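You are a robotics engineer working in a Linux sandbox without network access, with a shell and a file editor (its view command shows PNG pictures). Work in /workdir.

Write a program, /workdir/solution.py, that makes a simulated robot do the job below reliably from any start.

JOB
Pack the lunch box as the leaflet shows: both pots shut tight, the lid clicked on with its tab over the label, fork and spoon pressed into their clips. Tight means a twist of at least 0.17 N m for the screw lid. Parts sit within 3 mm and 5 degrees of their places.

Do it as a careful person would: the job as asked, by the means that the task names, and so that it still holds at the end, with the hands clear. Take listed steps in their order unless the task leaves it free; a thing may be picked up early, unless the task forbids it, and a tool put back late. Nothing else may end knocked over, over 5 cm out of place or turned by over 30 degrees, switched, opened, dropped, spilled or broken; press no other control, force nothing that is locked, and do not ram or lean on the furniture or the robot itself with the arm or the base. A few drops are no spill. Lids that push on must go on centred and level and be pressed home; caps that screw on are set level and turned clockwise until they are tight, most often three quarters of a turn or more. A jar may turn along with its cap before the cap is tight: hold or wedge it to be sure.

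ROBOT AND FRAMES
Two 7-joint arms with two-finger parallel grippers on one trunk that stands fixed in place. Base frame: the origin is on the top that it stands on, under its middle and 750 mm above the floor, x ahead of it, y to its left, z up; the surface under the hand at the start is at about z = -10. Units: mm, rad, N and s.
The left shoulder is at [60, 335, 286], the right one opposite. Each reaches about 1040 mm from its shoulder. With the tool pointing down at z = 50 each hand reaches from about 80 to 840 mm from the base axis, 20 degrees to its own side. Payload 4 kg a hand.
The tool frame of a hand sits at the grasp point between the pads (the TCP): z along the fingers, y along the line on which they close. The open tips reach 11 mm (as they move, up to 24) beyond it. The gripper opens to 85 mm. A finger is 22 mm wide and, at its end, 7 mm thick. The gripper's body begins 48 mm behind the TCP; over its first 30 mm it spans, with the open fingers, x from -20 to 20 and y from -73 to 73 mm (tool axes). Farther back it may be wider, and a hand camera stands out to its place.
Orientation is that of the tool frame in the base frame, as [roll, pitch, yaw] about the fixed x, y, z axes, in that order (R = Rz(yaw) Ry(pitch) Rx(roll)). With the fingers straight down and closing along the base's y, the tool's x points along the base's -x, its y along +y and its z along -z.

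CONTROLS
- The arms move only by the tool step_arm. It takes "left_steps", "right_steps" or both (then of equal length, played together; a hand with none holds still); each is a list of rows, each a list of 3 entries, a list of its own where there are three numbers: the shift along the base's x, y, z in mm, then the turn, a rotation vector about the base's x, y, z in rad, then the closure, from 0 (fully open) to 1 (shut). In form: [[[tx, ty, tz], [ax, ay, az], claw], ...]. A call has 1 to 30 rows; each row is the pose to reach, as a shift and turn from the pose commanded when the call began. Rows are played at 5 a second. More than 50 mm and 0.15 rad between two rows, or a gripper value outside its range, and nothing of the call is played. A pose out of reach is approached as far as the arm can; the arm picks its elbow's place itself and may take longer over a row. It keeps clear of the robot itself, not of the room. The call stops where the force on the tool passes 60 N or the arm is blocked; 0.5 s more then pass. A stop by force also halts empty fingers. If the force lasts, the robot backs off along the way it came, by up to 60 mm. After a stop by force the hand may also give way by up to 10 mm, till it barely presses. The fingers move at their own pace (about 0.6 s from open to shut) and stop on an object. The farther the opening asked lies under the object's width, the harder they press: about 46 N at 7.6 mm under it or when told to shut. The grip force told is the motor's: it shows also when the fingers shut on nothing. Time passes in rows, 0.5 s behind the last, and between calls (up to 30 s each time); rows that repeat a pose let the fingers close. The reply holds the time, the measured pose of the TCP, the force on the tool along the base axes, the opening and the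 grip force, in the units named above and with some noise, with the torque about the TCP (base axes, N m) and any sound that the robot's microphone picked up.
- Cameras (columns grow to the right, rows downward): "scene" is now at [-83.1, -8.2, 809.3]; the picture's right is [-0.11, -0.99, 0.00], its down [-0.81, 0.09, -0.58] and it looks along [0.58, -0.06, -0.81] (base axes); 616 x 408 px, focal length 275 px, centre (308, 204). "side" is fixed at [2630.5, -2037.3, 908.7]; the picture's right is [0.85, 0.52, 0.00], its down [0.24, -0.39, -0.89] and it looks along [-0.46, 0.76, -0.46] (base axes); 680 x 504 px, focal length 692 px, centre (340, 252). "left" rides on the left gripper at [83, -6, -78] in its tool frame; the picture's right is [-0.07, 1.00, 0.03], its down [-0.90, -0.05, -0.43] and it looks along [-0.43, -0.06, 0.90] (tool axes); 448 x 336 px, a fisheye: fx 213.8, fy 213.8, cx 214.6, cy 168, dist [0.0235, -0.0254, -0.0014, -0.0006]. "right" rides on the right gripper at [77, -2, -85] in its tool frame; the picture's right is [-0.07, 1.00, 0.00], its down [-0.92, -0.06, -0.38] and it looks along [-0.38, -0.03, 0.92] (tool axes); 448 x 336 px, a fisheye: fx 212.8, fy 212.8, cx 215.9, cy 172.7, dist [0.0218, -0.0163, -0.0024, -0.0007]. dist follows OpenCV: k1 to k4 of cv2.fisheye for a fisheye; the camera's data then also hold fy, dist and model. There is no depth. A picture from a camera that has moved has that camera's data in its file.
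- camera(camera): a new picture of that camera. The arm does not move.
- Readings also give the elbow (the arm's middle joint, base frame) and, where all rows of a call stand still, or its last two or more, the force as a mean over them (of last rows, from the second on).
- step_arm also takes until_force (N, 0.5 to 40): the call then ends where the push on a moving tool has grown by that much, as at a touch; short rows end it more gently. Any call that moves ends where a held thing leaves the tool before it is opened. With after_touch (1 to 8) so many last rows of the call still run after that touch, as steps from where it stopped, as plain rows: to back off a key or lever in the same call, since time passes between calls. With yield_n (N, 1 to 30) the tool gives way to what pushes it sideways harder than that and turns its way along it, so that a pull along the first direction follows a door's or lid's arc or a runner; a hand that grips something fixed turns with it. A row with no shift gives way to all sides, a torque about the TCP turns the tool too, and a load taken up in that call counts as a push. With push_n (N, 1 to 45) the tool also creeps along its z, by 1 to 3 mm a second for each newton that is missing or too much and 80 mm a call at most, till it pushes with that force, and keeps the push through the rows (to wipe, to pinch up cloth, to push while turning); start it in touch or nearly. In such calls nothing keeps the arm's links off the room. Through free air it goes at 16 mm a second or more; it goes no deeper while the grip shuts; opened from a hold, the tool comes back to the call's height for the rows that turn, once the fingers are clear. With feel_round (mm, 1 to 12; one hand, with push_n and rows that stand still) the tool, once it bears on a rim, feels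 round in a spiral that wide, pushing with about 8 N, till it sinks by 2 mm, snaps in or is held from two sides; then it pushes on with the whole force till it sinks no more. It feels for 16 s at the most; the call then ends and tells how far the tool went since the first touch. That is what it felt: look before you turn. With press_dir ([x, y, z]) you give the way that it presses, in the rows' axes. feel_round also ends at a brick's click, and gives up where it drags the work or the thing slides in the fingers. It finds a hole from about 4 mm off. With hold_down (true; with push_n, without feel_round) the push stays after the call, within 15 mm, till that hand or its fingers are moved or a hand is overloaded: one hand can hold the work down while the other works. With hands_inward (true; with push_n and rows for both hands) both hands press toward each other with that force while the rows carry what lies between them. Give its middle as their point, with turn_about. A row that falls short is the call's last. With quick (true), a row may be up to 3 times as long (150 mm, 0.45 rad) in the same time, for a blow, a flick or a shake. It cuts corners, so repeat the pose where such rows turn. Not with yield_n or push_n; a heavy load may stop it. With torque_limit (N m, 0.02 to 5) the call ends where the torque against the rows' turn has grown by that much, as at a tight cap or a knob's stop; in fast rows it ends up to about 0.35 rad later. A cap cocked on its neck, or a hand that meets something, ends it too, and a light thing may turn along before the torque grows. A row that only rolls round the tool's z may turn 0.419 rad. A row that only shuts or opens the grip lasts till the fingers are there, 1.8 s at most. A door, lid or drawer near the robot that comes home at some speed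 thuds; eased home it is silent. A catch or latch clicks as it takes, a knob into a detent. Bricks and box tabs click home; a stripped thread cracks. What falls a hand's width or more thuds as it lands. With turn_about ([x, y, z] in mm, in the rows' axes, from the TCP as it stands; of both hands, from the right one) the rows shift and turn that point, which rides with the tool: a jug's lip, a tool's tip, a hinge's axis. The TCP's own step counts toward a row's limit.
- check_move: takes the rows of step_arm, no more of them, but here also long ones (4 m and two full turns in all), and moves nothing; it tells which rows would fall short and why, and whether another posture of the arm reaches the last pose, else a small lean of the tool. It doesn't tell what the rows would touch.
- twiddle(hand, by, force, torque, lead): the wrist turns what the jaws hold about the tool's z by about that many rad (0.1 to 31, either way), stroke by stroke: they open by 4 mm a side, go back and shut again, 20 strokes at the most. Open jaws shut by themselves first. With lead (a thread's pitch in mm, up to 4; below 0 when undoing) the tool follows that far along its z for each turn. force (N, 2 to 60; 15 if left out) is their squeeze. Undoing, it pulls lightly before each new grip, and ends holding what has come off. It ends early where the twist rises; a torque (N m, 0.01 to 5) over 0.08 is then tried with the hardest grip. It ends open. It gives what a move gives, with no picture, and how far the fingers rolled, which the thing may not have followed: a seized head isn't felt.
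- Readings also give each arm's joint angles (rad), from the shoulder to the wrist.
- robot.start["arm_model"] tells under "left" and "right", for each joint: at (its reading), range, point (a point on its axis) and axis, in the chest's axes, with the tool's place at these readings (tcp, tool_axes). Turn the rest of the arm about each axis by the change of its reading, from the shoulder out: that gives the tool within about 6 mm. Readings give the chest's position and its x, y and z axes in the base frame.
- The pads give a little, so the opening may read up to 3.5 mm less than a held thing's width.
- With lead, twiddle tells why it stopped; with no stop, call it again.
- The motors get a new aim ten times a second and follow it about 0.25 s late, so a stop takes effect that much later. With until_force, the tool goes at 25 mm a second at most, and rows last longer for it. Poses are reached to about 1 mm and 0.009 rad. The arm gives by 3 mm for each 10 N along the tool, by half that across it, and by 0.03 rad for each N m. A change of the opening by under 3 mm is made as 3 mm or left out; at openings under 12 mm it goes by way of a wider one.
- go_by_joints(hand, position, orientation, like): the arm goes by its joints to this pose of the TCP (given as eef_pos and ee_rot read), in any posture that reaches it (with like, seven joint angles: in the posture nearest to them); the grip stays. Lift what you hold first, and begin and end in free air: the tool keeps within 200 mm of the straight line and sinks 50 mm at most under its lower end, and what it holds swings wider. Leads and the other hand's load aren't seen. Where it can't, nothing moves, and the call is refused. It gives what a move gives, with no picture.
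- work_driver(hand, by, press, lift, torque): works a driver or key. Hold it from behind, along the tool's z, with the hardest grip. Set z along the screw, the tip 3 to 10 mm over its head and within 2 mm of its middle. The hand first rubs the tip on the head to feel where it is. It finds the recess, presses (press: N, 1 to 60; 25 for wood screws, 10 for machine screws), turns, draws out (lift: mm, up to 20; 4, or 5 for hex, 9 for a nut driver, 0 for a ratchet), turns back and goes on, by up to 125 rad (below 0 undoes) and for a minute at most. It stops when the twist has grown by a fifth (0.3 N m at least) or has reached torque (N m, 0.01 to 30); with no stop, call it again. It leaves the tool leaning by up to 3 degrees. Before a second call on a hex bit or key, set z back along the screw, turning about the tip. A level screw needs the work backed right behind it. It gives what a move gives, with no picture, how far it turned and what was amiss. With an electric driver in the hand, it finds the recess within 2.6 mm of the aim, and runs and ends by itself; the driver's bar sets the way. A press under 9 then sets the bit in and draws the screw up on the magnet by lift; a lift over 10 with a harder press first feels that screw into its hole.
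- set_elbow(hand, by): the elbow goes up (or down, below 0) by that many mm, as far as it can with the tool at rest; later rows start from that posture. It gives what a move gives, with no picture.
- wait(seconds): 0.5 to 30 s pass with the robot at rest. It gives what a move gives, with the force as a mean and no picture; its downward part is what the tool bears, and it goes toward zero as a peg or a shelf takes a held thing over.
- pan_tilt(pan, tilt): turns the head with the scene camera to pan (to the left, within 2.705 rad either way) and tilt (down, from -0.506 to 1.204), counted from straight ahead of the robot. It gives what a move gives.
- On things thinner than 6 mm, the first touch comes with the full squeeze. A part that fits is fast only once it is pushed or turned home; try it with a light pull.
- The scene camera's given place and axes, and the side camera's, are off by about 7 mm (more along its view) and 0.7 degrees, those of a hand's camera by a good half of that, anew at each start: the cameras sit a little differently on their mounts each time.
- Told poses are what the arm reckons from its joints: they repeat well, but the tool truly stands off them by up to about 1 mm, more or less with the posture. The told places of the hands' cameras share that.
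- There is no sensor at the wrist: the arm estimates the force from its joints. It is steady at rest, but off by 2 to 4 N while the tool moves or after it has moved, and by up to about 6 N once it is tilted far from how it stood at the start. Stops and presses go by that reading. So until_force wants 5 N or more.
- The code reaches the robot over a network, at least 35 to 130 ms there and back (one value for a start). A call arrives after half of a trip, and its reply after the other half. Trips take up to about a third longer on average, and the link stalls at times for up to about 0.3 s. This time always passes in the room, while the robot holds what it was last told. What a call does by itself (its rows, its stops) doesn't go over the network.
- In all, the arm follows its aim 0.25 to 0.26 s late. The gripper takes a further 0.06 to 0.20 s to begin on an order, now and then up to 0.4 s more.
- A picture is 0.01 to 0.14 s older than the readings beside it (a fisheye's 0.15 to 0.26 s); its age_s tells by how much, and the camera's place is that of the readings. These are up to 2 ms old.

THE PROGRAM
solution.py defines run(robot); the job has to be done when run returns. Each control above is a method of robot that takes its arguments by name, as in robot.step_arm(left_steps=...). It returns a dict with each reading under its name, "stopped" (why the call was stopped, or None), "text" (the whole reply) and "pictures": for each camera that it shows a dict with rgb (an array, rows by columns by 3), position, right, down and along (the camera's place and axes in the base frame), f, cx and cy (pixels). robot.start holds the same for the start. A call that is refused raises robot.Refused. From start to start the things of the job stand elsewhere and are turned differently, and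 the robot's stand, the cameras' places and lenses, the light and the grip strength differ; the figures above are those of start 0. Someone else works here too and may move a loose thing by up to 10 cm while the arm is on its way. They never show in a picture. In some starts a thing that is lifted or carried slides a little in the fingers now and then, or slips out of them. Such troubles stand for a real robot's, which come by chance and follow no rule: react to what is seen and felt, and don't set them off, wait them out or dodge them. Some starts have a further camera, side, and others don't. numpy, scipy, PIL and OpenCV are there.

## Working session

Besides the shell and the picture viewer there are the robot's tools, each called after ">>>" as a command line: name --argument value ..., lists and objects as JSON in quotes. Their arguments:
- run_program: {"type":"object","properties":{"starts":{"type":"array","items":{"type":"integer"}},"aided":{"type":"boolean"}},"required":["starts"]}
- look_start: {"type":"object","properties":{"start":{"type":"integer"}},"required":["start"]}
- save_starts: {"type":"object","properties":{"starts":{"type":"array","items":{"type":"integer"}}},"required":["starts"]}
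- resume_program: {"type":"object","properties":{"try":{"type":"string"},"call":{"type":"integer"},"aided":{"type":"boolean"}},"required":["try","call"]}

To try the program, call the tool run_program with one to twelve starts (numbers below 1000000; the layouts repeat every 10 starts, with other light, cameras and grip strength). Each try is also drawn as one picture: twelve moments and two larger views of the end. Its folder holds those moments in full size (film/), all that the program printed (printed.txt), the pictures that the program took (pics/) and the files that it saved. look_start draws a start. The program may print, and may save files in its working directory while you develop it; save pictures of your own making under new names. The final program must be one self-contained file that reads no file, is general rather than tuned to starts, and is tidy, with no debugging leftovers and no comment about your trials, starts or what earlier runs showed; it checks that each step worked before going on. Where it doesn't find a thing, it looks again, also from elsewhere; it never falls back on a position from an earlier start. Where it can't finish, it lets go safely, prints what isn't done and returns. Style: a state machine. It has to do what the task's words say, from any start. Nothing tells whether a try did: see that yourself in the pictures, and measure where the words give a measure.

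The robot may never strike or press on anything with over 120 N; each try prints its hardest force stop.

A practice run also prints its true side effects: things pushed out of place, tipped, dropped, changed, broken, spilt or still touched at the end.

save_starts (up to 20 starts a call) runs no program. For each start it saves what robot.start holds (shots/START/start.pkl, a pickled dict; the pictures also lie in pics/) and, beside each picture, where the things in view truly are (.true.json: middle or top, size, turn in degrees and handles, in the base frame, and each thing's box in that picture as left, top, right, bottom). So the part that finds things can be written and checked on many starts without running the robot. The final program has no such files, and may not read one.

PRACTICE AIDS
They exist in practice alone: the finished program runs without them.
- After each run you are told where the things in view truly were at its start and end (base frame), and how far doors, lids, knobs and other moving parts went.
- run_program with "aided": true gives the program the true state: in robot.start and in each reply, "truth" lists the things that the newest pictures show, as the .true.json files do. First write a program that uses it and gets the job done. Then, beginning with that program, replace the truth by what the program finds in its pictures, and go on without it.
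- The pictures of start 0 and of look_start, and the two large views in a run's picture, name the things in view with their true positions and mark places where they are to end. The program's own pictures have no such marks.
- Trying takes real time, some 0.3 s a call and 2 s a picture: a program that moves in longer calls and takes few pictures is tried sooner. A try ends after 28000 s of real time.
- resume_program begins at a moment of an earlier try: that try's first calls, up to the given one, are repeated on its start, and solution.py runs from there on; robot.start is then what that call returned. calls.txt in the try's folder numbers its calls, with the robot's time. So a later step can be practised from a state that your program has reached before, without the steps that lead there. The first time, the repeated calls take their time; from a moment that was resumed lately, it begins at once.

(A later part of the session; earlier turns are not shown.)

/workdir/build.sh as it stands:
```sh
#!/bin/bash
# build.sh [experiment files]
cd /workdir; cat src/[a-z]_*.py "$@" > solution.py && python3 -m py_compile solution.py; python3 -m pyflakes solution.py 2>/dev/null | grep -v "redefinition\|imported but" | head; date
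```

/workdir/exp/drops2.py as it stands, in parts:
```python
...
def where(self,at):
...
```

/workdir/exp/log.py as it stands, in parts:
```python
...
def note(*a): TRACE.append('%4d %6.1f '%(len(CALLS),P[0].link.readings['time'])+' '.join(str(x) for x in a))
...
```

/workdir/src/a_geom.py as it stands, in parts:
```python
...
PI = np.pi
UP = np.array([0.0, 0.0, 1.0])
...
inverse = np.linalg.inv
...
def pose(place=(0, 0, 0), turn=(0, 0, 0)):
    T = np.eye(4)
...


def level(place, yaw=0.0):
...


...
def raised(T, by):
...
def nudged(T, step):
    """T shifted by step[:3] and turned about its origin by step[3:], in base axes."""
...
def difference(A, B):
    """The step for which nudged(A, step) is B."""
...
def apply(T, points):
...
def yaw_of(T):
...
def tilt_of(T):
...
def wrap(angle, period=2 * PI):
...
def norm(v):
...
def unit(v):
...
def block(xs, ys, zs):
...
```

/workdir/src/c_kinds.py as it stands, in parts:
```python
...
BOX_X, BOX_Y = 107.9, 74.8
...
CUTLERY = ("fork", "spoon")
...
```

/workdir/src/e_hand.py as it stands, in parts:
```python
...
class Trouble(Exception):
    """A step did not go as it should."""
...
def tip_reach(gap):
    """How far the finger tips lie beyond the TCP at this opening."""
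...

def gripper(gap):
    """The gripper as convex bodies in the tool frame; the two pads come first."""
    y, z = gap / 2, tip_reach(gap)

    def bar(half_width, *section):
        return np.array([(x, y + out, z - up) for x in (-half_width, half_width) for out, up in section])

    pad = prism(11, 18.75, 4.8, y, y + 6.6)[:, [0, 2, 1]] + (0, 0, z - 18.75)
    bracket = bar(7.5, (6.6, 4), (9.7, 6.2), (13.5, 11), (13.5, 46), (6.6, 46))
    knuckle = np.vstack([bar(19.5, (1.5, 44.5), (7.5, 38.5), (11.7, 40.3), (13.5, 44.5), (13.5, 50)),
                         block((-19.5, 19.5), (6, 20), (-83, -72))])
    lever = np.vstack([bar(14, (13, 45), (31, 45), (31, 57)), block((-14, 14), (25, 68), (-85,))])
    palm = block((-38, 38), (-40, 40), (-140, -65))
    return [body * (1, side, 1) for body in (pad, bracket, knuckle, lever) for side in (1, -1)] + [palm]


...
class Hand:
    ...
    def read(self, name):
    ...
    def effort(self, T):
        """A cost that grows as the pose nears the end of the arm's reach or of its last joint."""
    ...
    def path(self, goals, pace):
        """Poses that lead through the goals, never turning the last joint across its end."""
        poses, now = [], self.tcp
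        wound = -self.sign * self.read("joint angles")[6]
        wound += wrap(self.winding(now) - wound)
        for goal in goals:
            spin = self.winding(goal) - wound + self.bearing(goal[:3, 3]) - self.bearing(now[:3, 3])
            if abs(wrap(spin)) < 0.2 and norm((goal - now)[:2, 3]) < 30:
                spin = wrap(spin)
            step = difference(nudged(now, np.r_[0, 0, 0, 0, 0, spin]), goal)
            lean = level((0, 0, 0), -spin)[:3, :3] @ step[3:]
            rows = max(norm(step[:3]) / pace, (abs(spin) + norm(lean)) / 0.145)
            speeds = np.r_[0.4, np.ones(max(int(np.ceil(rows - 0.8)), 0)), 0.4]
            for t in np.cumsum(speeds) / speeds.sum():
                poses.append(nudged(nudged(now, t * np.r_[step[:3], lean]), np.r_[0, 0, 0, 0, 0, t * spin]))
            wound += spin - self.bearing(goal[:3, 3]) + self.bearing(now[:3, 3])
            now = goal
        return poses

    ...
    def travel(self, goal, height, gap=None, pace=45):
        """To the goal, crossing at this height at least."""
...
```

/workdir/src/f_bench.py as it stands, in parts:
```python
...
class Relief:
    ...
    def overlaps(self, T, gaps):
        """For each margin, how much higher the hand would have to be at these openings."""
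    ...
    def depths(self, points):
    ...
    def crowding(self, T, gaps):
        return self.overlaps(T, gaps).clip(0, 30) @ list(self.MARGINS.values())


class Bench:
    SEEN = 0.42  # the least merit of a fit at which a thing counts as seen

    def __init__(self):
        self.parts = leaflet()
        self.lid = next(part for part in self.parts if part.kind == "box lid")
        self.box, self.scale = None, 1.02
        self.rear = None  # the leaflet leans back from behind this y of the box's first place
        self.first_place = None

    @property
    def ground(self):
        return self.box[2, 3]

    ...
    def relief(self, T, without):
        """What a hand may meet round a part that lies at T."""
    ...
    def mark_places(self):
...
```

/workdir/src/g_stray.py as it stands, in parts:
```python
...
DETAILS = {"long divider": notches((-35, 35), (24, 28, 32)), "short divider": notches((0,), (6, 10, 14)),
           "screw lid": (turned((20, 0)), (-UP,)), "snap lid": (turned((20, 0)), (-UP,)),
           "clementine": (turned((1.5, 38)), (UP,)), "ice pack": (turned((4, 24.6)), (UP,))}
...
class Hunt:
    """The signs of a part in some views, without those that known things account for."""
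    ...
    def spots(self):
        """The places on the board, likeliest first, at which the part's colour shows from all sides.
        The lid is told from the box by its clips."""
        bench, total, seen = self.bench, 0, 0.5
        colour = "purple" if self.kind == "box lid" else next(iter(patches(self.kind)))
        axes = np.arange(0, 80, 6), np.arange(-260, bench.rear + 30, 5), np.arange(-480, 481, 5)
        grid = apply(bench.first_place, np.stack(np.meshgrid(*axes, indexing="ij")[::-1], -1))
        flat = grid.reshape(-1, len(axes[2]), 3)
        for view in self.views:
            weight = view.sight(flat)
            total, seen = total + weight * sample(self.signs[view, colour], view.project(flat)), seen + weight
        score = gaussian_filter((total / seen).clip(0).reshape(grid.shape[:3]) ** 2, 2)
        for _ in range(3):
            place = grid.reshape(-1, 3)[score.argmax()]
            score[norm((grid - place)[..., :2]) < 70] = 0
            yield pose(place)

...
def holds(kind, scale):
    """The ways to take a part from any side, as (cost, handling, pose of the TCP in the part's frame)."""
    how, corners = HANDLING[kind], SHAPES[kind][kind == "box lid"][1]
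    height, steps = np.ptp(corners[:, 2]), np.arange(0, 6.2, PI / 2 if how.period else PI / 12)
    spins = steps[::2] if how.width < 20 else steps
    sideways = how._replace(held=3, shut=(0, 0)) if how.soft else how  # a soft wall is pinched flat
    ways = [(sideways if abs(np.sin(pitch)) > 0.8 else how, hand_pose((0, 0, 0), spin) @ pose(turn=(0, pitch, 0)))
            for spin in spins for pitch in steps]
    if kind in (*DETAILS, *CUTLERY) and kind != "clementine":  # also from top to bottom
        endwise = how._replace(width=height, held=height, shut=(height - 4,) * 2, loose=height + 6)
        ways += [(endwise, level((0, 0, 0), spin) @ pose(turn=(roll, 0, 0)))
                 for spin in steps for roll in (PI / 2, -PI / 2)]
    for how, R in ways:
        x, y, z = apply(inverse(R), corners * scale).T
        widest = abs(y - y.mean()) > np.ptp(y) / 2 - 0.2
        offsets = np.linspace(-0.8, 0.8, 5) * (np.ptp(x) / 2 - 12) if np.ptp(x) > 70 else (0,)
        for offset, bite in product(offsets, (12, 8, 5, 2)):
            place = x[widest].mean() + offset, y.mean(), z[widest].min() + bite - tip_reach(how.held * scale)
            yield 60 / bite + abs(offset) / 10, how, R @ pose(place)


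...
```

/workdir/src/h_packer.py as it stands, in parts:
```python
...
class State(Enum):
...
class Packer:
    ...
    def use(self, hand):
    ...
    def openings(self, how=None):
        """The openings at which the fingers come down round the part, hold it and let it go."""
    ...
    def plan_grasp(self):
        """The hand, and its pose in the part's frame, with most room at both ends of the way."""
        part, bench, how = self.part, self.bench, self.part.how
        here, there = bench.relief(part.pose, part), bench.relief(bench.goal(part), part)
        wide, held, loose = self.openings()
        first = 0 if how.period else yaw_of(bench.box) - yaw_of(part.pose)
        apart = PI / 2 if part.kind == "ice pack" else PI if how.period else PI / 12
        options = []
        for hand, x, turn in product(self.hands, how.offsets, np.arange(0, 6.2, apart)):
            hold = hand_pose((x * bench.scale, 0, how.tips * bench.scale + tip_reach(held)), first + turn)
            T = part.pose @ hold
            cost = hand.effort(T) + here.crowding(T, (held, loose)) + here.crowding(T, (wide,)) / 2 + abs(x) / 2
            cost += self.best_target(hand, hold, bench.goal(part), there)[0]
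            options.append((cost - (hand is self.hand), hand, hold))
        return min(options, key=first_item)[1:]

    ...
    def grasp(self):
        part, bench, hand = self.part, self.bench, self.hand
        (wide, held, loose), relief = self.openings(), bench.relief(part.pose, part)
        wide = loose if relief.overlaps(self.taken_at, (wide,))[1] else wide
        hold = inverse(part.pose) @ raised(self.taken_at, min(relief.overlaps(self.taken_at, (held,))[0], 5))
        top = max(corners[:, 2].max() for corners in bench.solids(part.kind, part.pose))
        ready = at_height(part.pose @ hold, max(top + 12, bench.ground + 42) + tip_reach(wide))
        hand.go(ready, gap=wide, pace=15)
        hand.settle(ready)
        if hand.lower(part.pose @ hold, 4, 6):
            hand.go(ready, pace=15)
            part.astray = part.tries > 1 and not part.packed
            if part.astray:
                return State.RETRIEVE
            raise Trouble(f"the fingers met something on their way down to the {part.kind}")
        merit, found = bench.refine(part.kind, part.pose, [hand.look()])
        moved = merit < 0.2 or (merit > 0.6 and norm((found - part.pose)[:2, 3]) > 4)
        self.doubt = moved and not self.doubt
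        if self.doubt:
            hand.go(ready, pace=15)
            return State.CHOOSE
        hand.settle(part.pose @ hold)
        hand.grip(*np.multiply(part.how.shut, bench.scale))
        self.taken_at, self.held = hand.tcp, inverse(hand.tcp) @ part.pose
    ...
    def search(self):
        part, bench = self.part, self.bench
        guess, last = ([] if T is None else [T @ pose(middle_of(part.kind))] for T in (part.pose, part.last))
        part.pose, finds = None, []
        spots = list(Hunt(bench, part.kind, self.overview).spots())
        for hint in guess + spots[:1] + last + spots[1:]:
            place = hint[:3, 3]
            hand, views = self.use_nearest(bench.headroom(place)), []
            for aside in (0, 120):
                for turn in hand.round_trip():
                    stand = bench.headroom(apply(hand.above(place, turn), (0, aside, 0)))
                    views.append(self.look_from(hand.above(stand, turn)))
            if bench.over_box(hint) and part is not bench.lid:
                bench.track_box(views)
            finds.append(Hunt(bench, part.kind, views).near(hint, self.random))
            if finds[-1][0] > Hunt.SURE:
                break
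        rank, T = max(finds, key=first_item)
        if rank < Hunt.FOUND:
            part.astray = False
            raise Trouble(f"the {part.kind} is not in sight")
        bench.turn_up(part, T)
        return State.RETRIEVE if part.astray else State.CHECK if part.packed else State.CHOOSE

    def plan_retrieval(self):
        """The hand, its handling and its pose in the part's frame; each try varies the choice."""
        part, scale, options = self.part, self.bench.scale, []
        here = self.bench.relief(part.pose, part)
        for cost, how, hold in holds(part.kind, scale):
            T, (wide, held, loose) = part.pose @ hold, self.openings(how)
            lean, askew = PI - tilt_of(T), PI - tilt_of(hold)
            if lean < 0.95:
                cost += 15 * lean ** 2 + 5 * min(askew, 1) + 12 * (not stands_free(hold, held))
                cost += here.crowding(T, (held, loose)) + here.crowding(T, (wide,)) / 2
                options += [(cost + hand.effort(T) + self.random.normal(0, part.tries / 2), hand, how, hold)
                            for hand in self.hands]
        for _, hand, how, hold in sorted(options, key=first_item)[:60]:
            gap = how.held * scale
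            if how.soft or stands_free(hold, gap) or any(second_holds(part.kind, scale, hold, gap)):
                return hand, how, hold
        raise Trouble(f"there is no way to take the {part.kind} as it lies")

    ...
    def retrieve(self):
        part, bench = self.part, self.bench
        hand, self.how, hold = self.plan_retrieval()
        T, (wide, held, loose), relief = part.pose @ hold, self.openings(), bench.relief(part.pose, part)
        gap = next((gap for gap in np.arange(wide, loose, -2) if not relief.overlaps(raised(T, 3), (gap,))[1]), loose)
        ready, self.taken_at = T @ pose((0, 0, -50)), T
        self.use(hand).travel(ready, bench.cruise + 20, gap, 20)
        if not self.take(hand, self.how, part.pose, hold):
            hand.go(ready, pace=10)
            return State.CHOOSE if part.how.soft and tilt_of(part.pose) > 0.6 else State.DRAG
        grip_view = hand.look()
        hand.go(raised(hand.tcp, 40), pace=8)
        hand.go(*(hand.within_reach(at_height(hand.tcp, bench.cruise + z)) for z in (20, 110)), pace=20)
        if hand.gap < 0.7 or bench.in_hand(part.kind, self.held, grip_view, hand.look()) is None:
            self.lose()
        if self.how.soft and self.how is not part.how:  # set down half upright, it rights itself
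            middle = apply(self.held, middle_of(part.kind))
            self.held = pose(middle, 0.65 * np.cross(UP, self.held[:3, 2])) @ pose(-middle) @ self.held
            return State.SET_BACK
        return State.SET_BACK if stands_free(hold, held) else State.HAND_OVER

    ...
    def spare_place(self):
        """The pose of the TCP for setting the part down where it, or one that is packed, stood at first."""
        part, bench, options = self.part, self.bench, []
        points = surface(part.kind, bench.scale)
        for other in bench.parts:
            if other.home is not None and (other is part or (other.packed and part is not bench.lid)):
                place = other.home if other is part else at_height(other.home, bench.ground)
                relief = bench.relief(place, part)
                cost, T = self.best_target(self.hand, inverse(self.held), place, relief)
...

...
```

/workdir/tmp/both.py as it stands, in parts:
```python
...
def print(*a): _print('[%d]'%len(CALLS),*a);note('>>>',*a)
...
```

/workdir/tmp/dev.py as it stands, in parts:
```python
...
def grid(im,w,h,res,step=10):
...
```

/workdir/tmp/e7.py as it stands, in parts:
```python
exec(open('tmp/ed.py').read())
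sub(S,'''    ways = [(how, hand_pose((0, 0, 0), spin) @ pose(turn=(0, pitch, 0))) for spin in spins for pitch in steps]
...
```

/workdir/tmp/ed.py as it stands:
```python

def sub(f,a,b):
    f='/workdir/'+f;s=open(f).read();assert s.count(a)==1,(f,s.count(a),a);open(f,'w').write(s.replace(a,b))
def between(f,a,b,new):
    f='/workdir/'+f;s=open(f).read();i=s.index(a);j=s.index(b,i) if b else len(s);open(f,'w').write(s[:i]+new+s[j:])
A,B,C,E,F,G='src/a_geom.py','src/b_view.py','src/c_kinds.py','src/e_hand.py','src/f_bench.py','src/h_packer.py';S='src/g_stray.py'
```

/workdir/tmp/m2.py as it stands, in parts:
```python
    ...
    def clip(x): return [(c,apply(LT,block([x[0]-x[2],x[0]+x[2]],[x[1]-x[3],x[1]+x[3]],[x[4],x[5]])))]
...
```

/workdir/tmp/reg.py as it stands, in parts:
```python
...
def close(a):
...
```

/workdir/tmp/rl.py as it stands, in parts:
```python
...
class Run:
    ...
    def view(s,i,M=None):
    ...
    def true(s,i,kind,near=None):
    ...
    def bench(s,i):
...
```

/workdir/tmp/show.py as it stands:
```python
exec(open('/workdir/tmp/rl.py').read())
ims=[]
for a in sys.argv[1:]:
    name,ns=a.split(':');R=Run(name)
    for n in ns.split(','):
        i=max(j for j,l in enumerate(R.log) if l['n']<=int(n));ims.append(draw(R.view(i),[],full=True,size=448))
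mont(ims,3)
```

```bash
cd /workdir && python3 - <<'E'
exec(open('tmp/ed.py').read())
sub(E,"""            step = difference(nudged(now, np.r_[0, 0, 0, 0, 0, spin]), goal)
            lean = level((0, 0, 0), -spin)[:3, :3] @ step[3:]
            rows = max(norm(step[:3]) / pace, (abs(spin) + norm(lean)) / 0.145)
            speeds = np.r_[0.4, np.ones(max(int(np.ceil(rows - 0.8)), 0)), 0.4]
            for t in np.cumsum(speeds) / speeds.sum():
                poses.append(nudged(nudged(now, t * np.r_[step[:3], lean]), np.r_[0, 0, 0, 0, 0, t * spin]))
""","""            first, last = lean_of(now), lean_of(goal)
            start, end = nudged(now, -first), nudged(goal, -last)
            step = np.r_[(goal - now)[:3, 3], 0, 0, spin + wrap(yaw_of(end) - yaw_of(start) - spin)]
            rows = max(norm(step[:3]) / pace, (abs(step[5]) + norm(last - first)) / 0.145)
            speeds = np.r_[0.4, np.ones(max(int(np.ceil(rows - 0.8)), 0)), 0.4]
            for t in np.cumsum(speeds) / speeds.sum():
                poses.append(nudged(nudged(start, t * step), first + t * (last - first)))
""")
sub(E,'''def gripper(gap):
''','''def lean_of(T):
    """The step that turns fingers pointing straight down to where they point at this pose."""
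    return np.r_[0, 0, 0, unit(np.cross(T[:3, 2], UP)) * (PI - tilt_of(T))]


def gripper(gap):
''')
E
python3 tmp/calls.py 044_start304 168 189 | cut -c1-150; python3 tmp/calls.py 044_start300 222 233 | cut -c1-150; python3 tmp/show.py 044_start304:190,194 044_start300:238,490,492,494
```

```text
168 335.9 r [542.8   5.5 357. ] lean [  1.3 -40.3] F [ 1.2  1.4 -3.3] T [ 0.21 -0.27  0.07] g 38.5 18.8 q  n 1  
169 336.8 r [544.1   5.5 356.6] lean [  1.3 -40.3] F [ 0.7  1.4 -2.1] T [ 0.28 -0.2   0.05] g 38.5 19.4 q  n 1  
170 337.6 r [542.7   5.7 357.6] lean [  1.3 -40.4] F [ 0.5  1.7 -1.8] T [ 0.33 -0.18  0.05] g 38.5 19.6 q  n 1  
171 340.8 l [493.7  56.5 390.6] lean [ 1.  40.6] F [-0.8  0.8 -1.6] T [ 0.17  0.13 -0.22] g 17.6 0.1 q  n 12  
172 341.6 l [494.8  57.6 390.7] lean [ 1.1 40.1] F [-0.5  1.2 -1.9] T [ 0.22  0.13 -0.12] g 17.6 0.2 q  n 1  
173 342.4 l [495.3  56.6 390.6] lean [ 0.5 40.5] F [-0.3 -0.4 -1.9] T [ 0.03  0.04 -0.1 ] g 17.6 0.0 q  n 1  
174 345.0 l [494.5  36.1 369.2] lean [ 1.2 40.4] F [-1.3  1.2 -1.6] T [ 0.3   0.2  -0.23] g 17.6 0.1 q  n 10 6  
175 346.4 l [494.8  35.9 369. ] lean [ 1.2 40.2] F [-3.2  1.  -0.8] T [ 0.19  0.09 -0.03] g 2.9 44.5 q  n 3  
176 347.9 r [543.6   5.6 357.6] lean [  1.2 -40.5] F [ 1.   1.3 -3.1] T [ 0.27 -0.17  0.05] g 48.2 0.0 q  n 3  
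177 350.3 r [543.  -44.5 407. ] lean [  1.2 -40.4] F [ 0.8  2.4 -0.8] T [ 0.32 -0.1   0.04] g 48.2 0.2 q  n 9  
178 352.9 l [493.6  85.5 419. ] lean [ 1.2 40.1] F [-1.9 -0.6 -1.1] T [ 0.15  0.22 -0.23] g 2.9 44.5 q  n 9  
179 356.0 r [ 559.9 -499.9  285.1] lean [-0.1  0.2] F [1.3 0.6 0.8] T [ 0.14 -0.21 -0.17] g 48.2 0.1 q  n 12  
180 361.7 l [334.  -86.5  82.5] lean [-0.  0.] F [ 1.6  0.9 -0.6] T [ 0.19 -0.29 -0.06] g 2.9 44.4 q  n 21  
181 362.5 l [334.3 -86.8  75. ] lean [-0.  0.] F [ 1.9  0.1 -0.5] T [ 0.13 -0.38 -0.18] g 2.9 44.8 q  n 1  
182 363.3 l [334.4 -86.8  75.4] lean [-0.  0.] F [ 1.8  0.  -0.3] T [ 0.11 -0.39 -0.17] g 2.9 44.7 q  n 1  
183 364.1 l [334.2 -85.8  74.3] lean [ 0.1 -0.5] F [ 1.8  0.3 -0.7] T [ 0.1  -0.26 -0.05] g 2.9 44.7 q  n 1  
184 364.9 l [334.1 -85.7  73.9] lean [ 0.1 -0.5] F [ 1.7  0.4 -0.5] T [ 0.1  -0.28 -0.06] g 2.9 44.8 q  n 1  
185 367.9 l [334.4 -87.   53.6] lean [-0.3  0. ] F [-0.4  1.8 -4.5] T [ 0.33 -0.2  -0.08] g 2.9 44.4 q  n 12 6  
186 369.8 l [334.4 -86.7  53.5] lean [-0.3  0. ] F [-0.2  1.4 -0.6] T [ 0.38 -0.06 -0.12] g 14.0 0.2 q  n 3  
187 371.6 l [334.5 -86.5  76.2] lean [0.2 0.1] F [-0.1 -0.3 -0.4] T [-0.02 -0.02  0.09] g 14.0 0.0 q  n 6  
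188 373.0 l [334.4 -86.3 115.7] lean [0.2 0.1] F [0.3 0.3 0.1] T [ 0.07 -0.12  0.18] g 14.0 0.1 q  n 4  
189 376.9 l [ 338.8 -111.   156.8] lean [-0.1  0.1] F [-0.1 -0.4 -1. ] T [-0.21  0.07  0.07] g 85.0 0.1 q  n 15  
222 408.4 r [542.8 -45.2 404.1] lean [  0.8 -40.2] F [1.5 3.  0.9] T [ 0.51 -0.28 -0.35] g 47.7 0.1 q  n 9  
223 410.8 l [494.8  86.1 415.5] lean [ 1.4 40.7] F [-2.8  1.9  2.6] T [0.34 0.59 0.22] g 2.9 35.7 q  n 9  
224 413.9 r [ 559.7 -500.7  286.2] lean [ 0.1 -0.2] F [-1.  -1.4  0.7] T [-0.14  0.26 -0.07] g 47.7 0.1 q  n 12  
225 418.8 l [353.6 -92.1  72.6] lean [-0.1  0.3] F [-0.1  2.5 -0.8] T [ 0.47 -0.11 -0.06] g 2.9 35.8 q  n 21  
226 419.6 l [354.8 -92.8  72.4] lean [0.4 0.4] F [-0.   2.3  1.2] T [ 0.43 -0.12 -0.04] g 2.9 35.5 q  n 1  
227 420.4 l [353.6 -92.9  72.6] lean [0.3 0.4] F [0.6 2.7 0.6] T [ 0.47 -0.23 -0.01] g 2.9 35.9 q  n 1  
228 421.2 l [354.6 -91.5  71.2] lean [0.3 0.4] F [0.  1.6 0. ] T [ 0.4 -0.1 -0.1] g 2.9 35.2 q  n 1  
229 424.1 l [354.4 -93.4  52.5] lean [0.6 0.4] F [ 1.5  1.5 -6.5] T [ 0.28 -0.73 -0.08] g 2.9 35.6 q  n 12 6  
230 425.7 l [354.5 -93.6  49.3] lean [0.6 0.4] F [ 1.  -0.1  0.7] T [ 0.28 -0.28  0.  ] g 14.1 0.0 q  n 3  
231 427.5 l [354.3 -93.3  75. ] lean [0.6 0.4] F [ 1.7  1.9 -0.4] T [ 0.54 -0.38  0.12] g 14.1 0.2 q  n 6  
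232 428.9 l [353.9 -93.3 113.3] lean [0.6 0.4] F [-0.6  0.9  0.8] T [ 0.43 -0.09  0.17] g 14.1 0.1 q  n 4  
233 433.0 l [ 362.3 -116.   128. ] lean [-0.3 -0.1] F [ 1.8 -1.5 -1.3] T [-0.4  -0.44  0.05] g 85.1 0.0 q  n 16  
```

View /workdir/tmp/m.png

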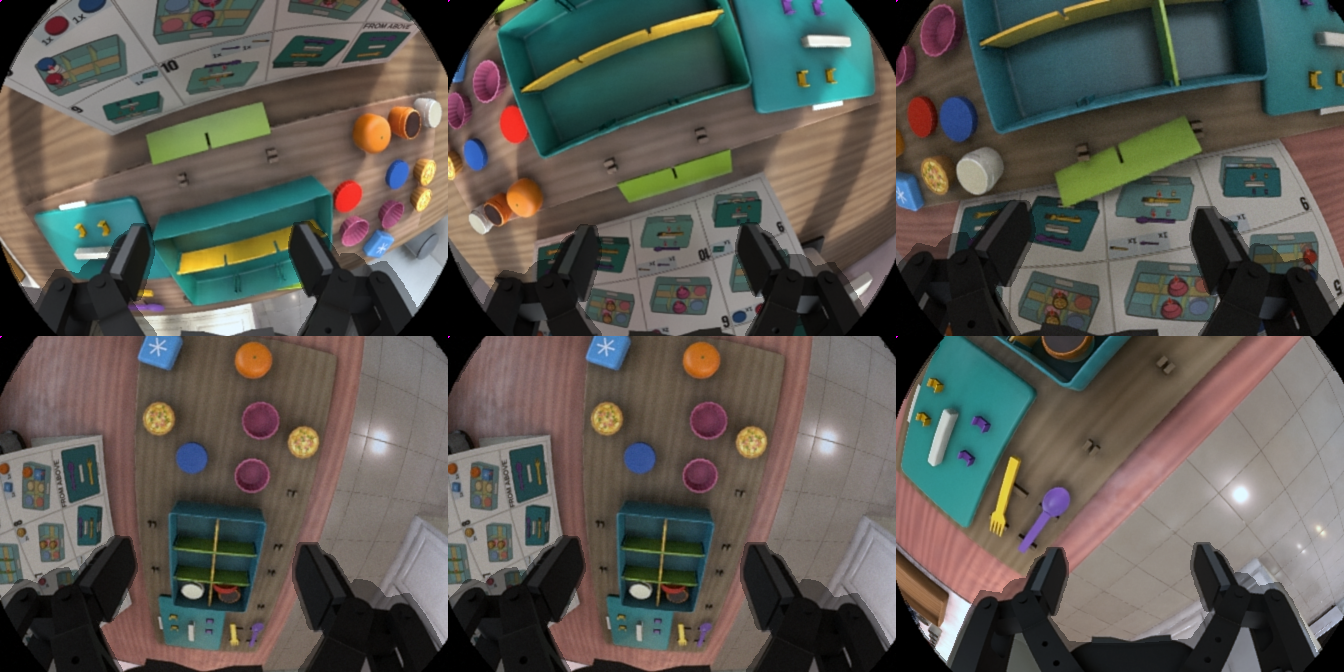

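```bash
cd /workdir && grep -n "lean_of" src/e_hand.py && ./build.sh exp/log.py && python3 tmp/show.py 044_start300:503,505,507 044_start301:312,316,320 && grep -n "SEARCH screw" -A2 runs/044_start300/trace.txt | head -8 | cut -c1-120
```

```text
37:def lean_of(T):
197:            first, last = lean_of(now), lean_of(goal)
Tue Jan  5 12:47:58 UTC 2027
91: 490  878.2 == SEARCH screw lid
92- 557 1017.0 >>> SEARCH: the screw lid is not in sight
93- 557 1017.0 recover left 
--
95: 575 1054.2 == SEARCH screw lid
96- 641 1186.5 >>> SEARCH: the screw lid is not in sight
97- 641 1186.5 recover left 
--
```

View /workdir/tmp/m.png

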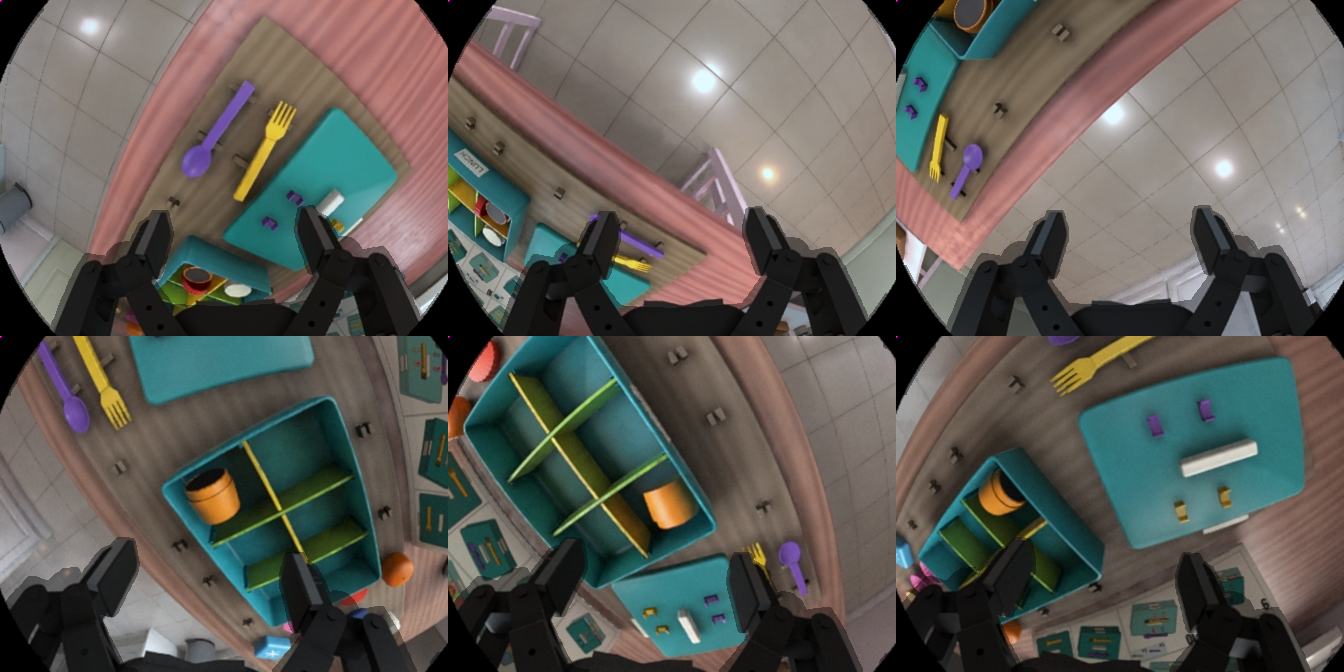

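```bash
cd /workdir && awk '$1>=851 && $1<=945' runs/044_start307/trace.txt | cut -c1-170; python3 tmp/show.py 044_start307:852,864,888,892,914,950; python3 tmp/calls.py 044_start307 852 884 | cut -c1-140 | awk 'NR%2==0'
```

```text
 851 1474.4 @ found baking cup [21. 31. 27.] tilt 81 true 82 e2 astray 
 851 1474.4 search right m 92 34 42 40 42 40 32 44 18 33 49 50 39
 851 1474.4 @ plan right w 53 lean 16 askew 90
 862 1500.7    in hand 0.17 [-6.6 -0.2 -3.2  0.  -4.1  0. ] 0.21 [-5.1  0.2 -2.2  0.  -3.2  0. ] true-est [ -1.8 -14.    3.3] yaw 0.0 tilt 58 gap 5.8
 862 1500.7 retrieve right m 17 20
 867 1511.2    ! stopped in row 2 (right hand): the arm was blocked (hand on something outside); the commanded pose is now the  stops so far: 1
 881 1527.6 set_back right 
 881 1527.6 == SEARCH baking cup
 900 1564.6 @ found baking cup [ 189. -109.   51.] tilt 153 true 16 e97 astray 
 900 1564.6 search left m 4 42 43 36 52 43 49 23 22 24 31 29 28
 900 1564.6 @ plan left w 53 lean 3 askew 150
 911 1590.7    in hand 0.32 [-1.6 -4.1  1.1  0.   0.5  0. ] 0.30 [-1.  -3.2  1.3  0.   0.3 -0. ] true-est [-105.5   10.6   43.9] yaw 0.0 tilt 19 gap 55.1
 911 1590.7 retrieve left m 31 29
 931 1625.4    !  heard: thud, thud, thud stops so far: 1
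 932 1629.3 hand_over right 
 941 1645.1 set_back right 
 941 1645.1 == SEARCH baking cup
853 1484.7 r [449.9 -13.4 106. ] lean [ -8.4 -13.5] F [ 0.2  1.1 -0.1] T [0.26 0.07 0.12] g 69.8 0.1 q  n 6  
855 1486.4 r [444.3 -16.9  87.4] lean [ -8.4 -13.4] F [-0.2  1.1  0.2] T [ 0.16 -0.    0.01] g 69.8 0.1 q  n 1  
857 1489.8 r [438.5 -20.5  58.5] lean [ -8.8 -12.9] F [-0.2  1.6 -0.9] T [ 0.21  0.03 -0.13] g 69.8 0.0 q  n 10 6  
859 cam ('retrieve', 'baking cup', ([414.0, -6.0, 41.0], 118.0, 60))
861 1500.7 r [438.3 -20.3 227.7] lean [ -8.6 -12.7] F [1.1 3.2 4.8] T [0.31 0.14 0.1 ] g 5.8 50.5 q  n 10  
863 1506.6 r [484.9 149.5 131.2] lean [-45.7  -0.1] F [-18.2  -2.   -6.9] T [-0.08  0.58 -0.05] g 5.8 51.0 q  n 21  
865 1508.7 r [481.  151.2  75. ] lean [-46.2   0.4] F [-26.3  -1.3 -20.3] T [-0.04 -0.38  0.53] g 4.3 46.3 q  n 2  
867 1511.2 r [481.3 152.6  70.7] lean [-45.7   1. ] F [-0.7 -2.8 -2.9] T [-0.32  0.01  0.29] g 3.2 45.3 q  n 2 row 2 (right hand): the arm w
869 1513.7 r [480.  150.4  69.8] lean [-45.5   0.5] F [-11.2   0.7  -4.7] T [-0.39  0.33  0.46] g 3.2 45.6 q  n 3  
871 1515.5 r [477.8 164.1  69.1] lean [-45.3   0.3] F [-24.   -6.7 -20. ] T [-0.72  0.12  0.1 ] g 3.2 45.1 q  n 1  
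873 1517.6 r [475.5 166.9  68.4] lean [-45.7   0.5] F [-2.  -2.5 -4.2] T [-0.38  0.27  0.18] g 2.9 45.8 q  n 15 6 row 4 (right hand): the fo
875 1520.1 r [480.8 134.4  64.1] lean [-45.5  -0.2] F [-12.7   1.6 -12.7] T [-0.06  0.53  0.29] g 2.9 45.5 q  n 4  
877 1521.6 r [480.8 134.2  64.1] lean [-45.5   0. ] F [-18.5   1.7 -12.9] T [-0.01  0.35  0.31] g 2.9 44.9 q  n 1  
879 1524.4 r [481.1 133.8  64. ] lean [-45.6   0.1] F [-2.4 -2.2 -0.2] T [-0.3   0.17  0.32] g 49.0 0.1 q  n 3  
881 1527.6 r [480.6 133.7 117.3] lean [-45.6   0.1] F [ 0.9 -2.   1.9] T [-0.17  0.07  0.14] g 49.0 0.0 q  n 4  
883 1536.3 r [ 560.2 -499.5  286.4] lean [-0.  -0.2] F [ 0.9  0.  -0.8] T [ 0.16 -0.21  0.04] g 49.0 0.0 q  n 15  
```

View /workdir/tmp/m.png

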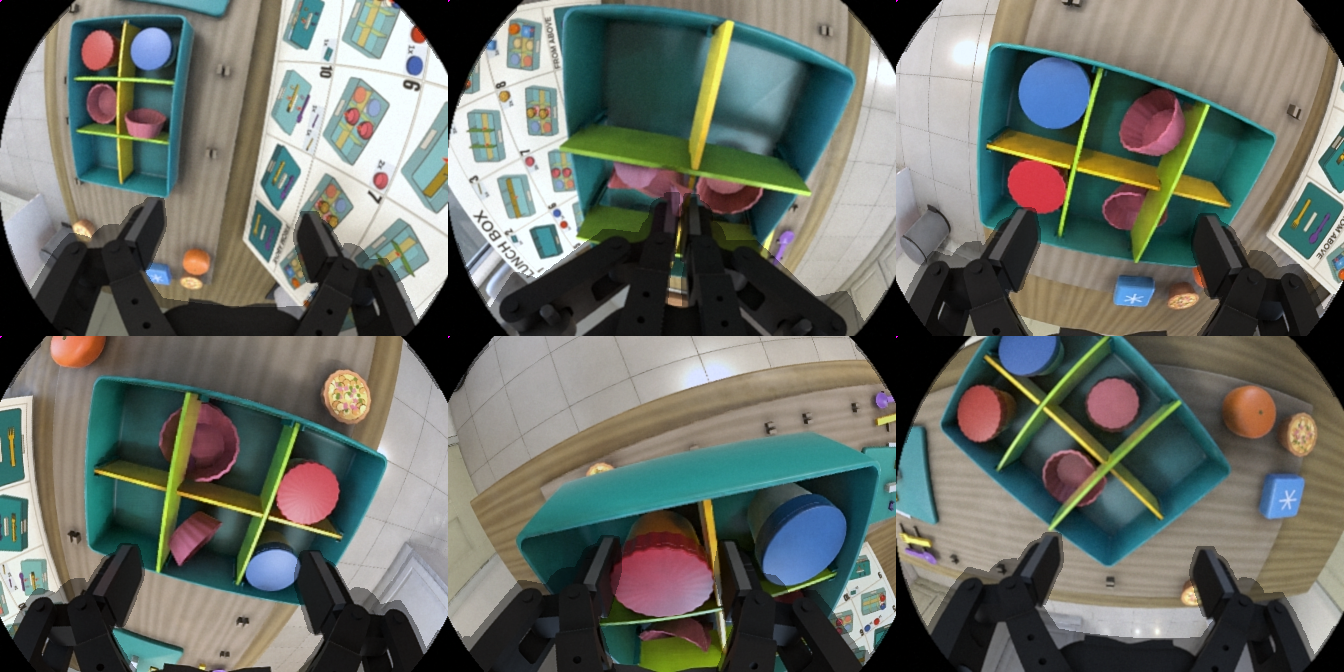

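```bash
cd /workdir; awk '$1>=420 && $1<=495' runs/044_start305/trace.txt | cut -c1-150; python3 tmp/show.py 044_start305:418,429,432,450,475,478; python3 tmp/calls.py 044_start305 424 432 | cut -c1-140
```

```text
 420  766.7 @ found raisin pot [-10. -26.  23.] tilt 0 true 0 e1 astray 
 420  766.7 search right m 94 25 73 74 74 43 73 44 34 26 27 36 29
 420  766.7 @ plan left w 44 lean 0 askew 0
 433  795.9    in hand 0.71 [ 1.2 -1.6  1.   0.  -0.1 -0. ] 0.81 [ 1.6 -1.7  1.   0.  -0.1  0. ] true-est [ 0.6 -2.8  1.4] yaw 0.0 tilt 0 gap 47.9
 433  795.9 retrieve left m 70 80
 448  819.0 set_back left 
 448  819.0 == SEARCH raisin pot
 465  850.9 @ found raisin pot [309.  44.  19.] tilt 0 true 0 e1  
 465  850.9 search left m 86 86 86 86 69 86 69 35 34 42 43 36 38
 465  850.9 == LOCATE raisin pot
 470  863.9 locate left m 90 true-est [-0.6 -0.2 -0.1] yaw 0.0 tilt 0 gap 85.2 0.1 w -0.1
 481  874.3 grasp left m 76 true-est [-0.7 -1.1 -0.1] yaw 0.0 tilt 0 gap 47.6 11.3 w -0.0
 484  880.4    in hand 0.71 [ 0.4 -1.4 -0.2  0.   0.2  0. ] 0.94 [ 0.5 -1.4 -1.1  0.  -0.3 -0. ] true-est [ 0.3 -1.2 -0.4] yaw 0.0 tilt 0 gap 47.6
 486  882.2    in hand 0.71 [ 0.4 -1.4 -0.2  0.   0.2  0. ] 0.97 [ 0.5 -1.7 -0.7  0.  -0.4 -0. ] true-est [-0.5 -1.7 -0.5] yaw 0.0 tilt 0 gap 47.6
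 487  885.7 carry left m 70 93 99 16 70 97
 493  892.3 >>> SEAT: the raisin pot stops 39 mm over its place
424 784.5 l [472.1  -3.3 104.5] lean [0.2 0.5] F [ 0.  -0.7 -0.6] T [-0.07 -0.1   0.14] g 60.0 0.1 q  n 10  
425 785.5 l [472.6  -2.6  84.7] lean [0.2 1. ] F [ 0.2 -0.6 -0. ] T [-0.11 -0.04  0.23] g 60.0 0.1 q  n 2  
426 786.2 l [472.4  -3.8  84.8] lean [0.2 1. ] F [-0.2 -0.9  0.6] T [-0.17  0.01  0.26] g 60.0 0.2 q  n 1  
427 786.9 l [472.2  -2.8  84.7] lean [0.2 0.5] F [0.6 0.4 0.2] T [ 0.08 -0.11  0.23] g 60.0 0.1 q  n 1  
428 789.5 l [472.2  -3.3  54.3] lean [0.2 0.4] F [1.5 0.1 0.3] T [ 0.07 -0.34  0.12] g 60.0 0.0 q  n 10 6  
429 791.0 l [472.4  -3.2  54.8] lean [0.2 1. ] F [ 0.2  0.9 -0.3] T [ 0.16 -0.15  0.2 ] g 47.9 12.2 q  n 3  
430 cam ('retrieve', 'raisin pot', ([473.0, -2.0, 27.0], -22.0, 0))
431 793.4 l [472.7  -4.1  94.9] lean [0.2 1. ] F [-0.4  0.5  1. ] T [ 0.08 -0.05  0.15] g 47.9 12.1 q  n 7  
432 795.9 l [472.3  -3.8 227.1] lean [0.2 1. ] F [0.2 0.8 0.7] T [ 0.07 -0.29 -0.02] g 47.9 11.7 q  n 10  
```

View /workdir/tmp/m.png

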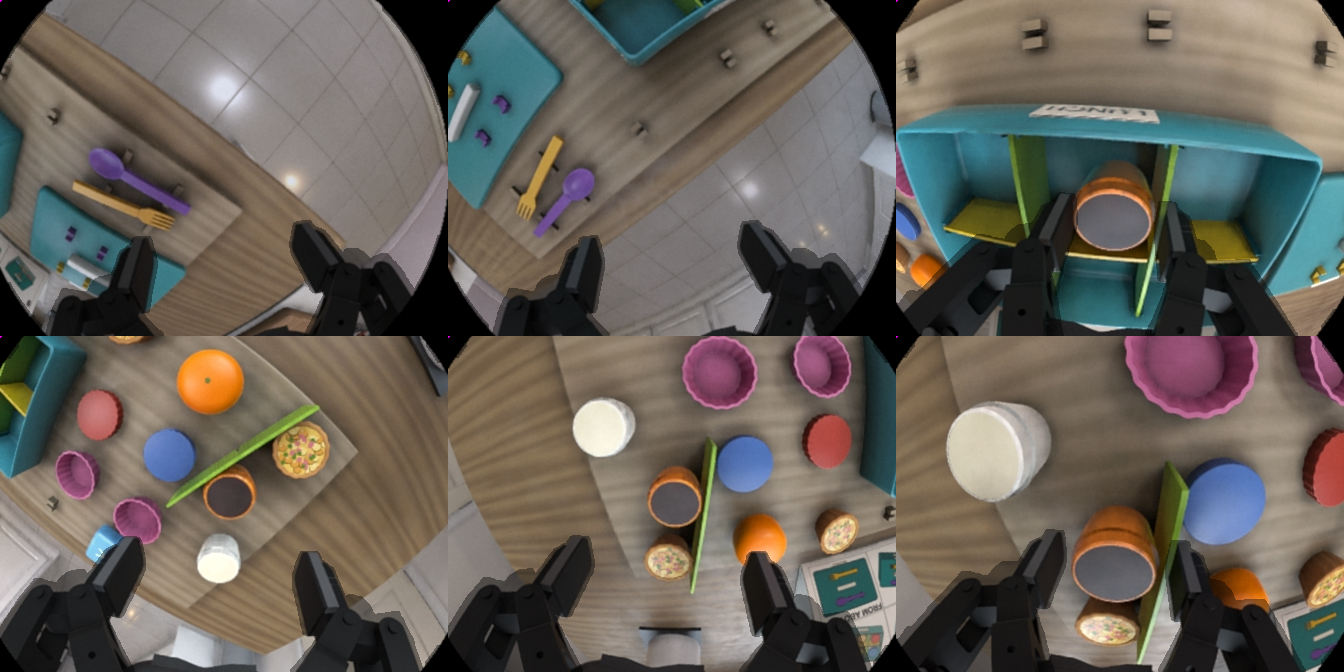

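```bash
cd /workdir && mkdir -p tmp/src_044 && cp src/*.py tmp/src_044/ && python3 - <<'E'
exec(open('tmp/ed.py').read())
sub(F,'''        return self.overlaps(T, gaps).clip(0, 30) @ list(self.MARGINS.values())
''','''        return self.overlaps(T, gaps).clip(0, 30) @ list(self.MARGINS.values())

    def traps(self, T, opened, held):
        """Whether the fingers would catch an obstacle as they close."""
        ys = np.arange(held / 2, opened / 2 + 2)
        return self.depths(apply(T, block((-8, -4, 0, 4, 8), np.r_[ys, -ys], (tip_reach(held),))))[0] > 3

    def hindrance(self, T, wide, held, loose):
        """The cost of a grasp with these openings."""
        return self.crowding(T, (held, loose)) + self.crowding(T, (wide,)) / 2 + 500 * self.traps(T, loose, held)

    def widest(self, T, wide, held, loose):
        """The widest opening for which there is room at a grasp."""
        return next((gap for gap in np.arange(wide, loose, -2)
                     if not self.overlaps(raised(T, 3), (gap,))[1] and not self.traps(T, gap, held)), loose)
''')
sub(G,'''            cost = hand.effort(T) + here.crowding(T, (held, loose)) + here.crowding(T, (wide,)) / 2 + abs(x) / 2
''','''            cost = hand.effort(T) + here.hindrance(T, wide, held, loose) + abs(x) / 2
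''')
sub(G,'''        wide = loose if relief.overlaps(self.taken_at, (wide,))[1] else wide
''','''        wide = relief.widest(self.taken_at, wide, held, loose)
''')
sub(G,'''            part.astray = part.tries > 1 and not part.packed
            if part.astray:
                return State.RETRIEVE
            raise Trouble(f"the fingers met something on their way down to the {part.kind}")
''','''            if part.tries < 2:
                raise Trouble(f"the fingers met something on their way down to the {part.kind}")
            part.astray = not part.packed
            return State.RETRIEVE if part.astray else State.DRAG
''')
sub(G,'''                cost += here.crowding(T, (held, loose)) + here.crowding(T, (wide,)) / 2
''','''                cost += here.hindrance(T, wide, held, loose)
''')
sub(G,'''        T, (wide, held, loose), relief = part.pose @ hold, self.openings(), bench.relief(part.pose, part)
        gap = next((gap for gap in np.arange(wide, loose, -2) if not relief.overlaps(raised(T, 3), (gap,))[1]), loose)
        ready, self.taken_at = T @ pose((0, 0, -50)), T
''','''        T, (wide, held, loose) = part.pose @ hold, self.openings()
        gap = bench.relief(part.pose, part).widest(T, wide, held, loose)
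        ready, self.taken_at = T @ pose((0, 0, -50)), T
''')
sub(G,'''            if other.home is not None and (other is part or (other.packed and part is not bench.lid)):
''','''            suits = other.kind == part.kind or part.how.width > 20
            if other.home is not None and suits and (other is part or other.packed):
''')
sub(S,'''        for _ in range(3):
            place = grid.reshape(-1, 3)[score.argmax()]
''','''        in_box = (abs(apply(inverse(bench.box), grid)[..., :2]) < (BOX_X, BOX_Y)).all(-1)
        for allowed in (True, in_box, True, True):  # in the box, little of a part may show
            place = grid.reshape(-1, 3)[np.where(allowed, score, -1).argmax()]
''')
sub(S,'''if kind in (*DETAILS, *CUTLERY) and kind != "clementine":  # also''','''if kind not in ("baking cup", "quiche", "clementine", "box lid"):  # also''')
sub(G,"for hint in guess + spots[:1] + last + spots[1:]:","for hint in guess + spots[:2] + last + spots[2:]:")
E
cat > tmp/sp.py <<'E'
exec(open('/workdir/tmp/rl.py').read())
for name,n,kind in (('044_start300',490,'screw lid'),('044_start300',575,'screw lid'),('044_start305',350,'raisin pot'),('044_start307',398,'screw lid'),('044_start303',582,'screw lid')):
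    R=Run(name);I=[i for i,l in enumerate(R.log) if l['n']<=n and l['state']=='take_stock'][-8:]
    f=next(i for i,x in enumerate(R.log) if x['state']=='locate');b0=R.bench(f);b0.mark_places()
    b=R.bench(I[-1]+1);b.first_place,b.rear=b0.first_place,b0.rear
    t=[R.true(i,kind) for i in I];t=[x for x in t if x]
    print(name,t and apply(inverse(b.box),t[0]['centre']).round(),[apply(inverse(b.box),s[:3,3]).round() for s in Hunt(b,kind,[R.view(i) for i in I]).spots()])
E
python3 tmp/sp.py
```

```text
044_start300 [-47. -26.  29.] [array([-156., -178.,    0.]), array([-50., -23.,  48.]), array([-391., -168.,    0.]), array([ 314., -179.,    0.])]
044_start300 [-47. -26.  29.] [array([-166., -178.,    0.]), array([-51., -23.,  48.]), array([ 184., -179.,    0.]), array([ 319., -180.,    0.])]
044_start305 [-11. -26.  22.] [array([-15.,  -4.,  36.]), array([-15., -74.,  30.]), array([159., 117.,   0.]), array([-245.,  -86.,    0.])]
044_start307 [-45. -38.  29.] [array([-45., -38.,  48.]), array([-75.,  26.,  36.]), array([344., 111.,   0.]), array([290., -39.,   0.])]
044_start303 [-66. -33.  43.] [array([299.,  83.,   0.]), array([-69.,  -9.,  42.]), array([  0., -19.,  78.]), array([-44., -76.,  42.])]
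```

```bash
cd /workdir && python3 - <<'E'
exec(open('tmp/ed.py').read())
sub(G,'''        T, (wide, held, loose) = part.pose @ hold, self.openings()
        gap = bench.relief(part.pose, part).widest(T, wide, held, loose)
        ready, self.taken_at = T @ pose((0, 0, -50)), T
        self.use(hand).travel(ready, bench.cruise + 20, gap, 20)
''','''        T, (wide, held, loose), relief = part.pose @ hold, self.openings(), bench.relief(part.pose, part)
        ready, self.taken_at = T @ pose((0, 0, -50)), T
        if relief.traps(T, loose, held):
            return State.DRAG
        self.use(hand).travel(ready, bench.cruise + 20, relief.widest(T, wide, held, loose), 20)
''')
E
cat >> tmp/mkresume.py <<'E'
open('/workdir/exp/resume.py','a').write('''
_plan=Packer.plan_retrieval
def plan(self):
    r=_plan(self);note('@ plan',r[0].side,'w',r[1].width,'lean %d askew %d'%(np.degrees(PI-tilt_of(self.part.pose@r[2])),np.degrees(PI-tilt_of(r[2]))));return r
Packer.plan_retrieval=plan
''')
E
python3 tmp/mkresume.py 044_start301 290; ./build.sh exp/log.py exp/resume.py
```

```text
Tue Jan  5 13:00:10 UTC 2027
```

>>> resume_program --try "044_start301" --call 290 --aided true

```text
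start 301: the program ran to its end; ended at 771 s after 123 calls; force stops 0; side effects: none; picture: runs/045_start301/film.png
truly, at the start (base frame, mm): long divider middle [314.0, -135.0, 26.0], turned -54.0 degrees; short divider middle [583.0, -63.0, 26.0], turned -68.0 degrees; short divider middle [479.0, 80.0, 26.0], turned -54.0 degrees; dip pot middle [161.0, 144.0, 25.0], turned 31.0 degrees; raisin pot middle [184.0, 85.0, 25.0], turned 28.0 degrees; baking cup middle [370.0, 102.0, 18.0], turned 126.0 degrees; mini quiche middle [227.0, 186.0, 20.0], turned 112.0 degrees; baking cup middle [320.0, 171.0, 18.0], turned 126.0 degrees; mini quiche middle [270.0, 228.0, 20.0], turned 17.0 degrees; clementine middle [245.0, -6.0, 26.0], turned 142.0 degrees; ice pack middle [393.0, 197.0, 19.0], turned 163.0 degrees; snap lid middle [246.0, 125.0, 13.0], turned -72.0 degrees; screw lid middle [292.0, 52.0, 13.0], turned 145.0 degrees; lunch box lid middle [546.0, -304.0, 21.0], turned -69.0 degrees; lunch fork middle [640.0, -204.0, 18.0], turned 122.0 degrees; lunch spoon middle [687.0, -196.0, 18.0], turned 126.0 degrees
truly, at the end (base frame, mm): long divider middle [432.0, -64.0, 30.0], turned 126.0 degrees; short divider middle [411.0, -36.0, 30.0], turned -144.0 degrees; short divider middle [453.0, -93.0, 30.0], turned 36.0 degrees; dip pot middle [235.0, 105.0, 25.0], turned -34.0 degrees; raisin pot middle [505.0, -101.0, 28.0], turned -37.0 degrees; baking cup middle [370.0, 102.0, 18.0], turned 126.0 degrees; mini quiche middle [227.0, 186.0, 20.0], turned 112.0 degrees; baking cup middle [320.0, 171.0, 18.0], turned 126.0 degrees; mini quiche middle [270.0, 228.0, 20.0], turned 17.0 degrees; clementine middle [245.0,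 -6.0, 26.0], turned 142.0 degrees; ice pack middle [393.0, 197.0, 19.0], turned 163.0 degrees; snap lid middle [308.0, 116.0, 13.0], turned -34.0 degrees; screw lid middle [292.0, 52.0, 13.0], turned 145.0 degrees; lunch box lid middle [546.0, -304.0, 21.0], turned -69.0 degrees; lunch fork middle [640.0, -204.0, 18.0], turned 122.0 degrees; lunch spoon middle [687.0, -196.0, 18.0], turned 126.0 degrees
[123] Not done: dip pot, screw lid, snap lid, baking cup, baking cup, quiche, quiche, ice pack, clementine, box lid, fork, spoon
```

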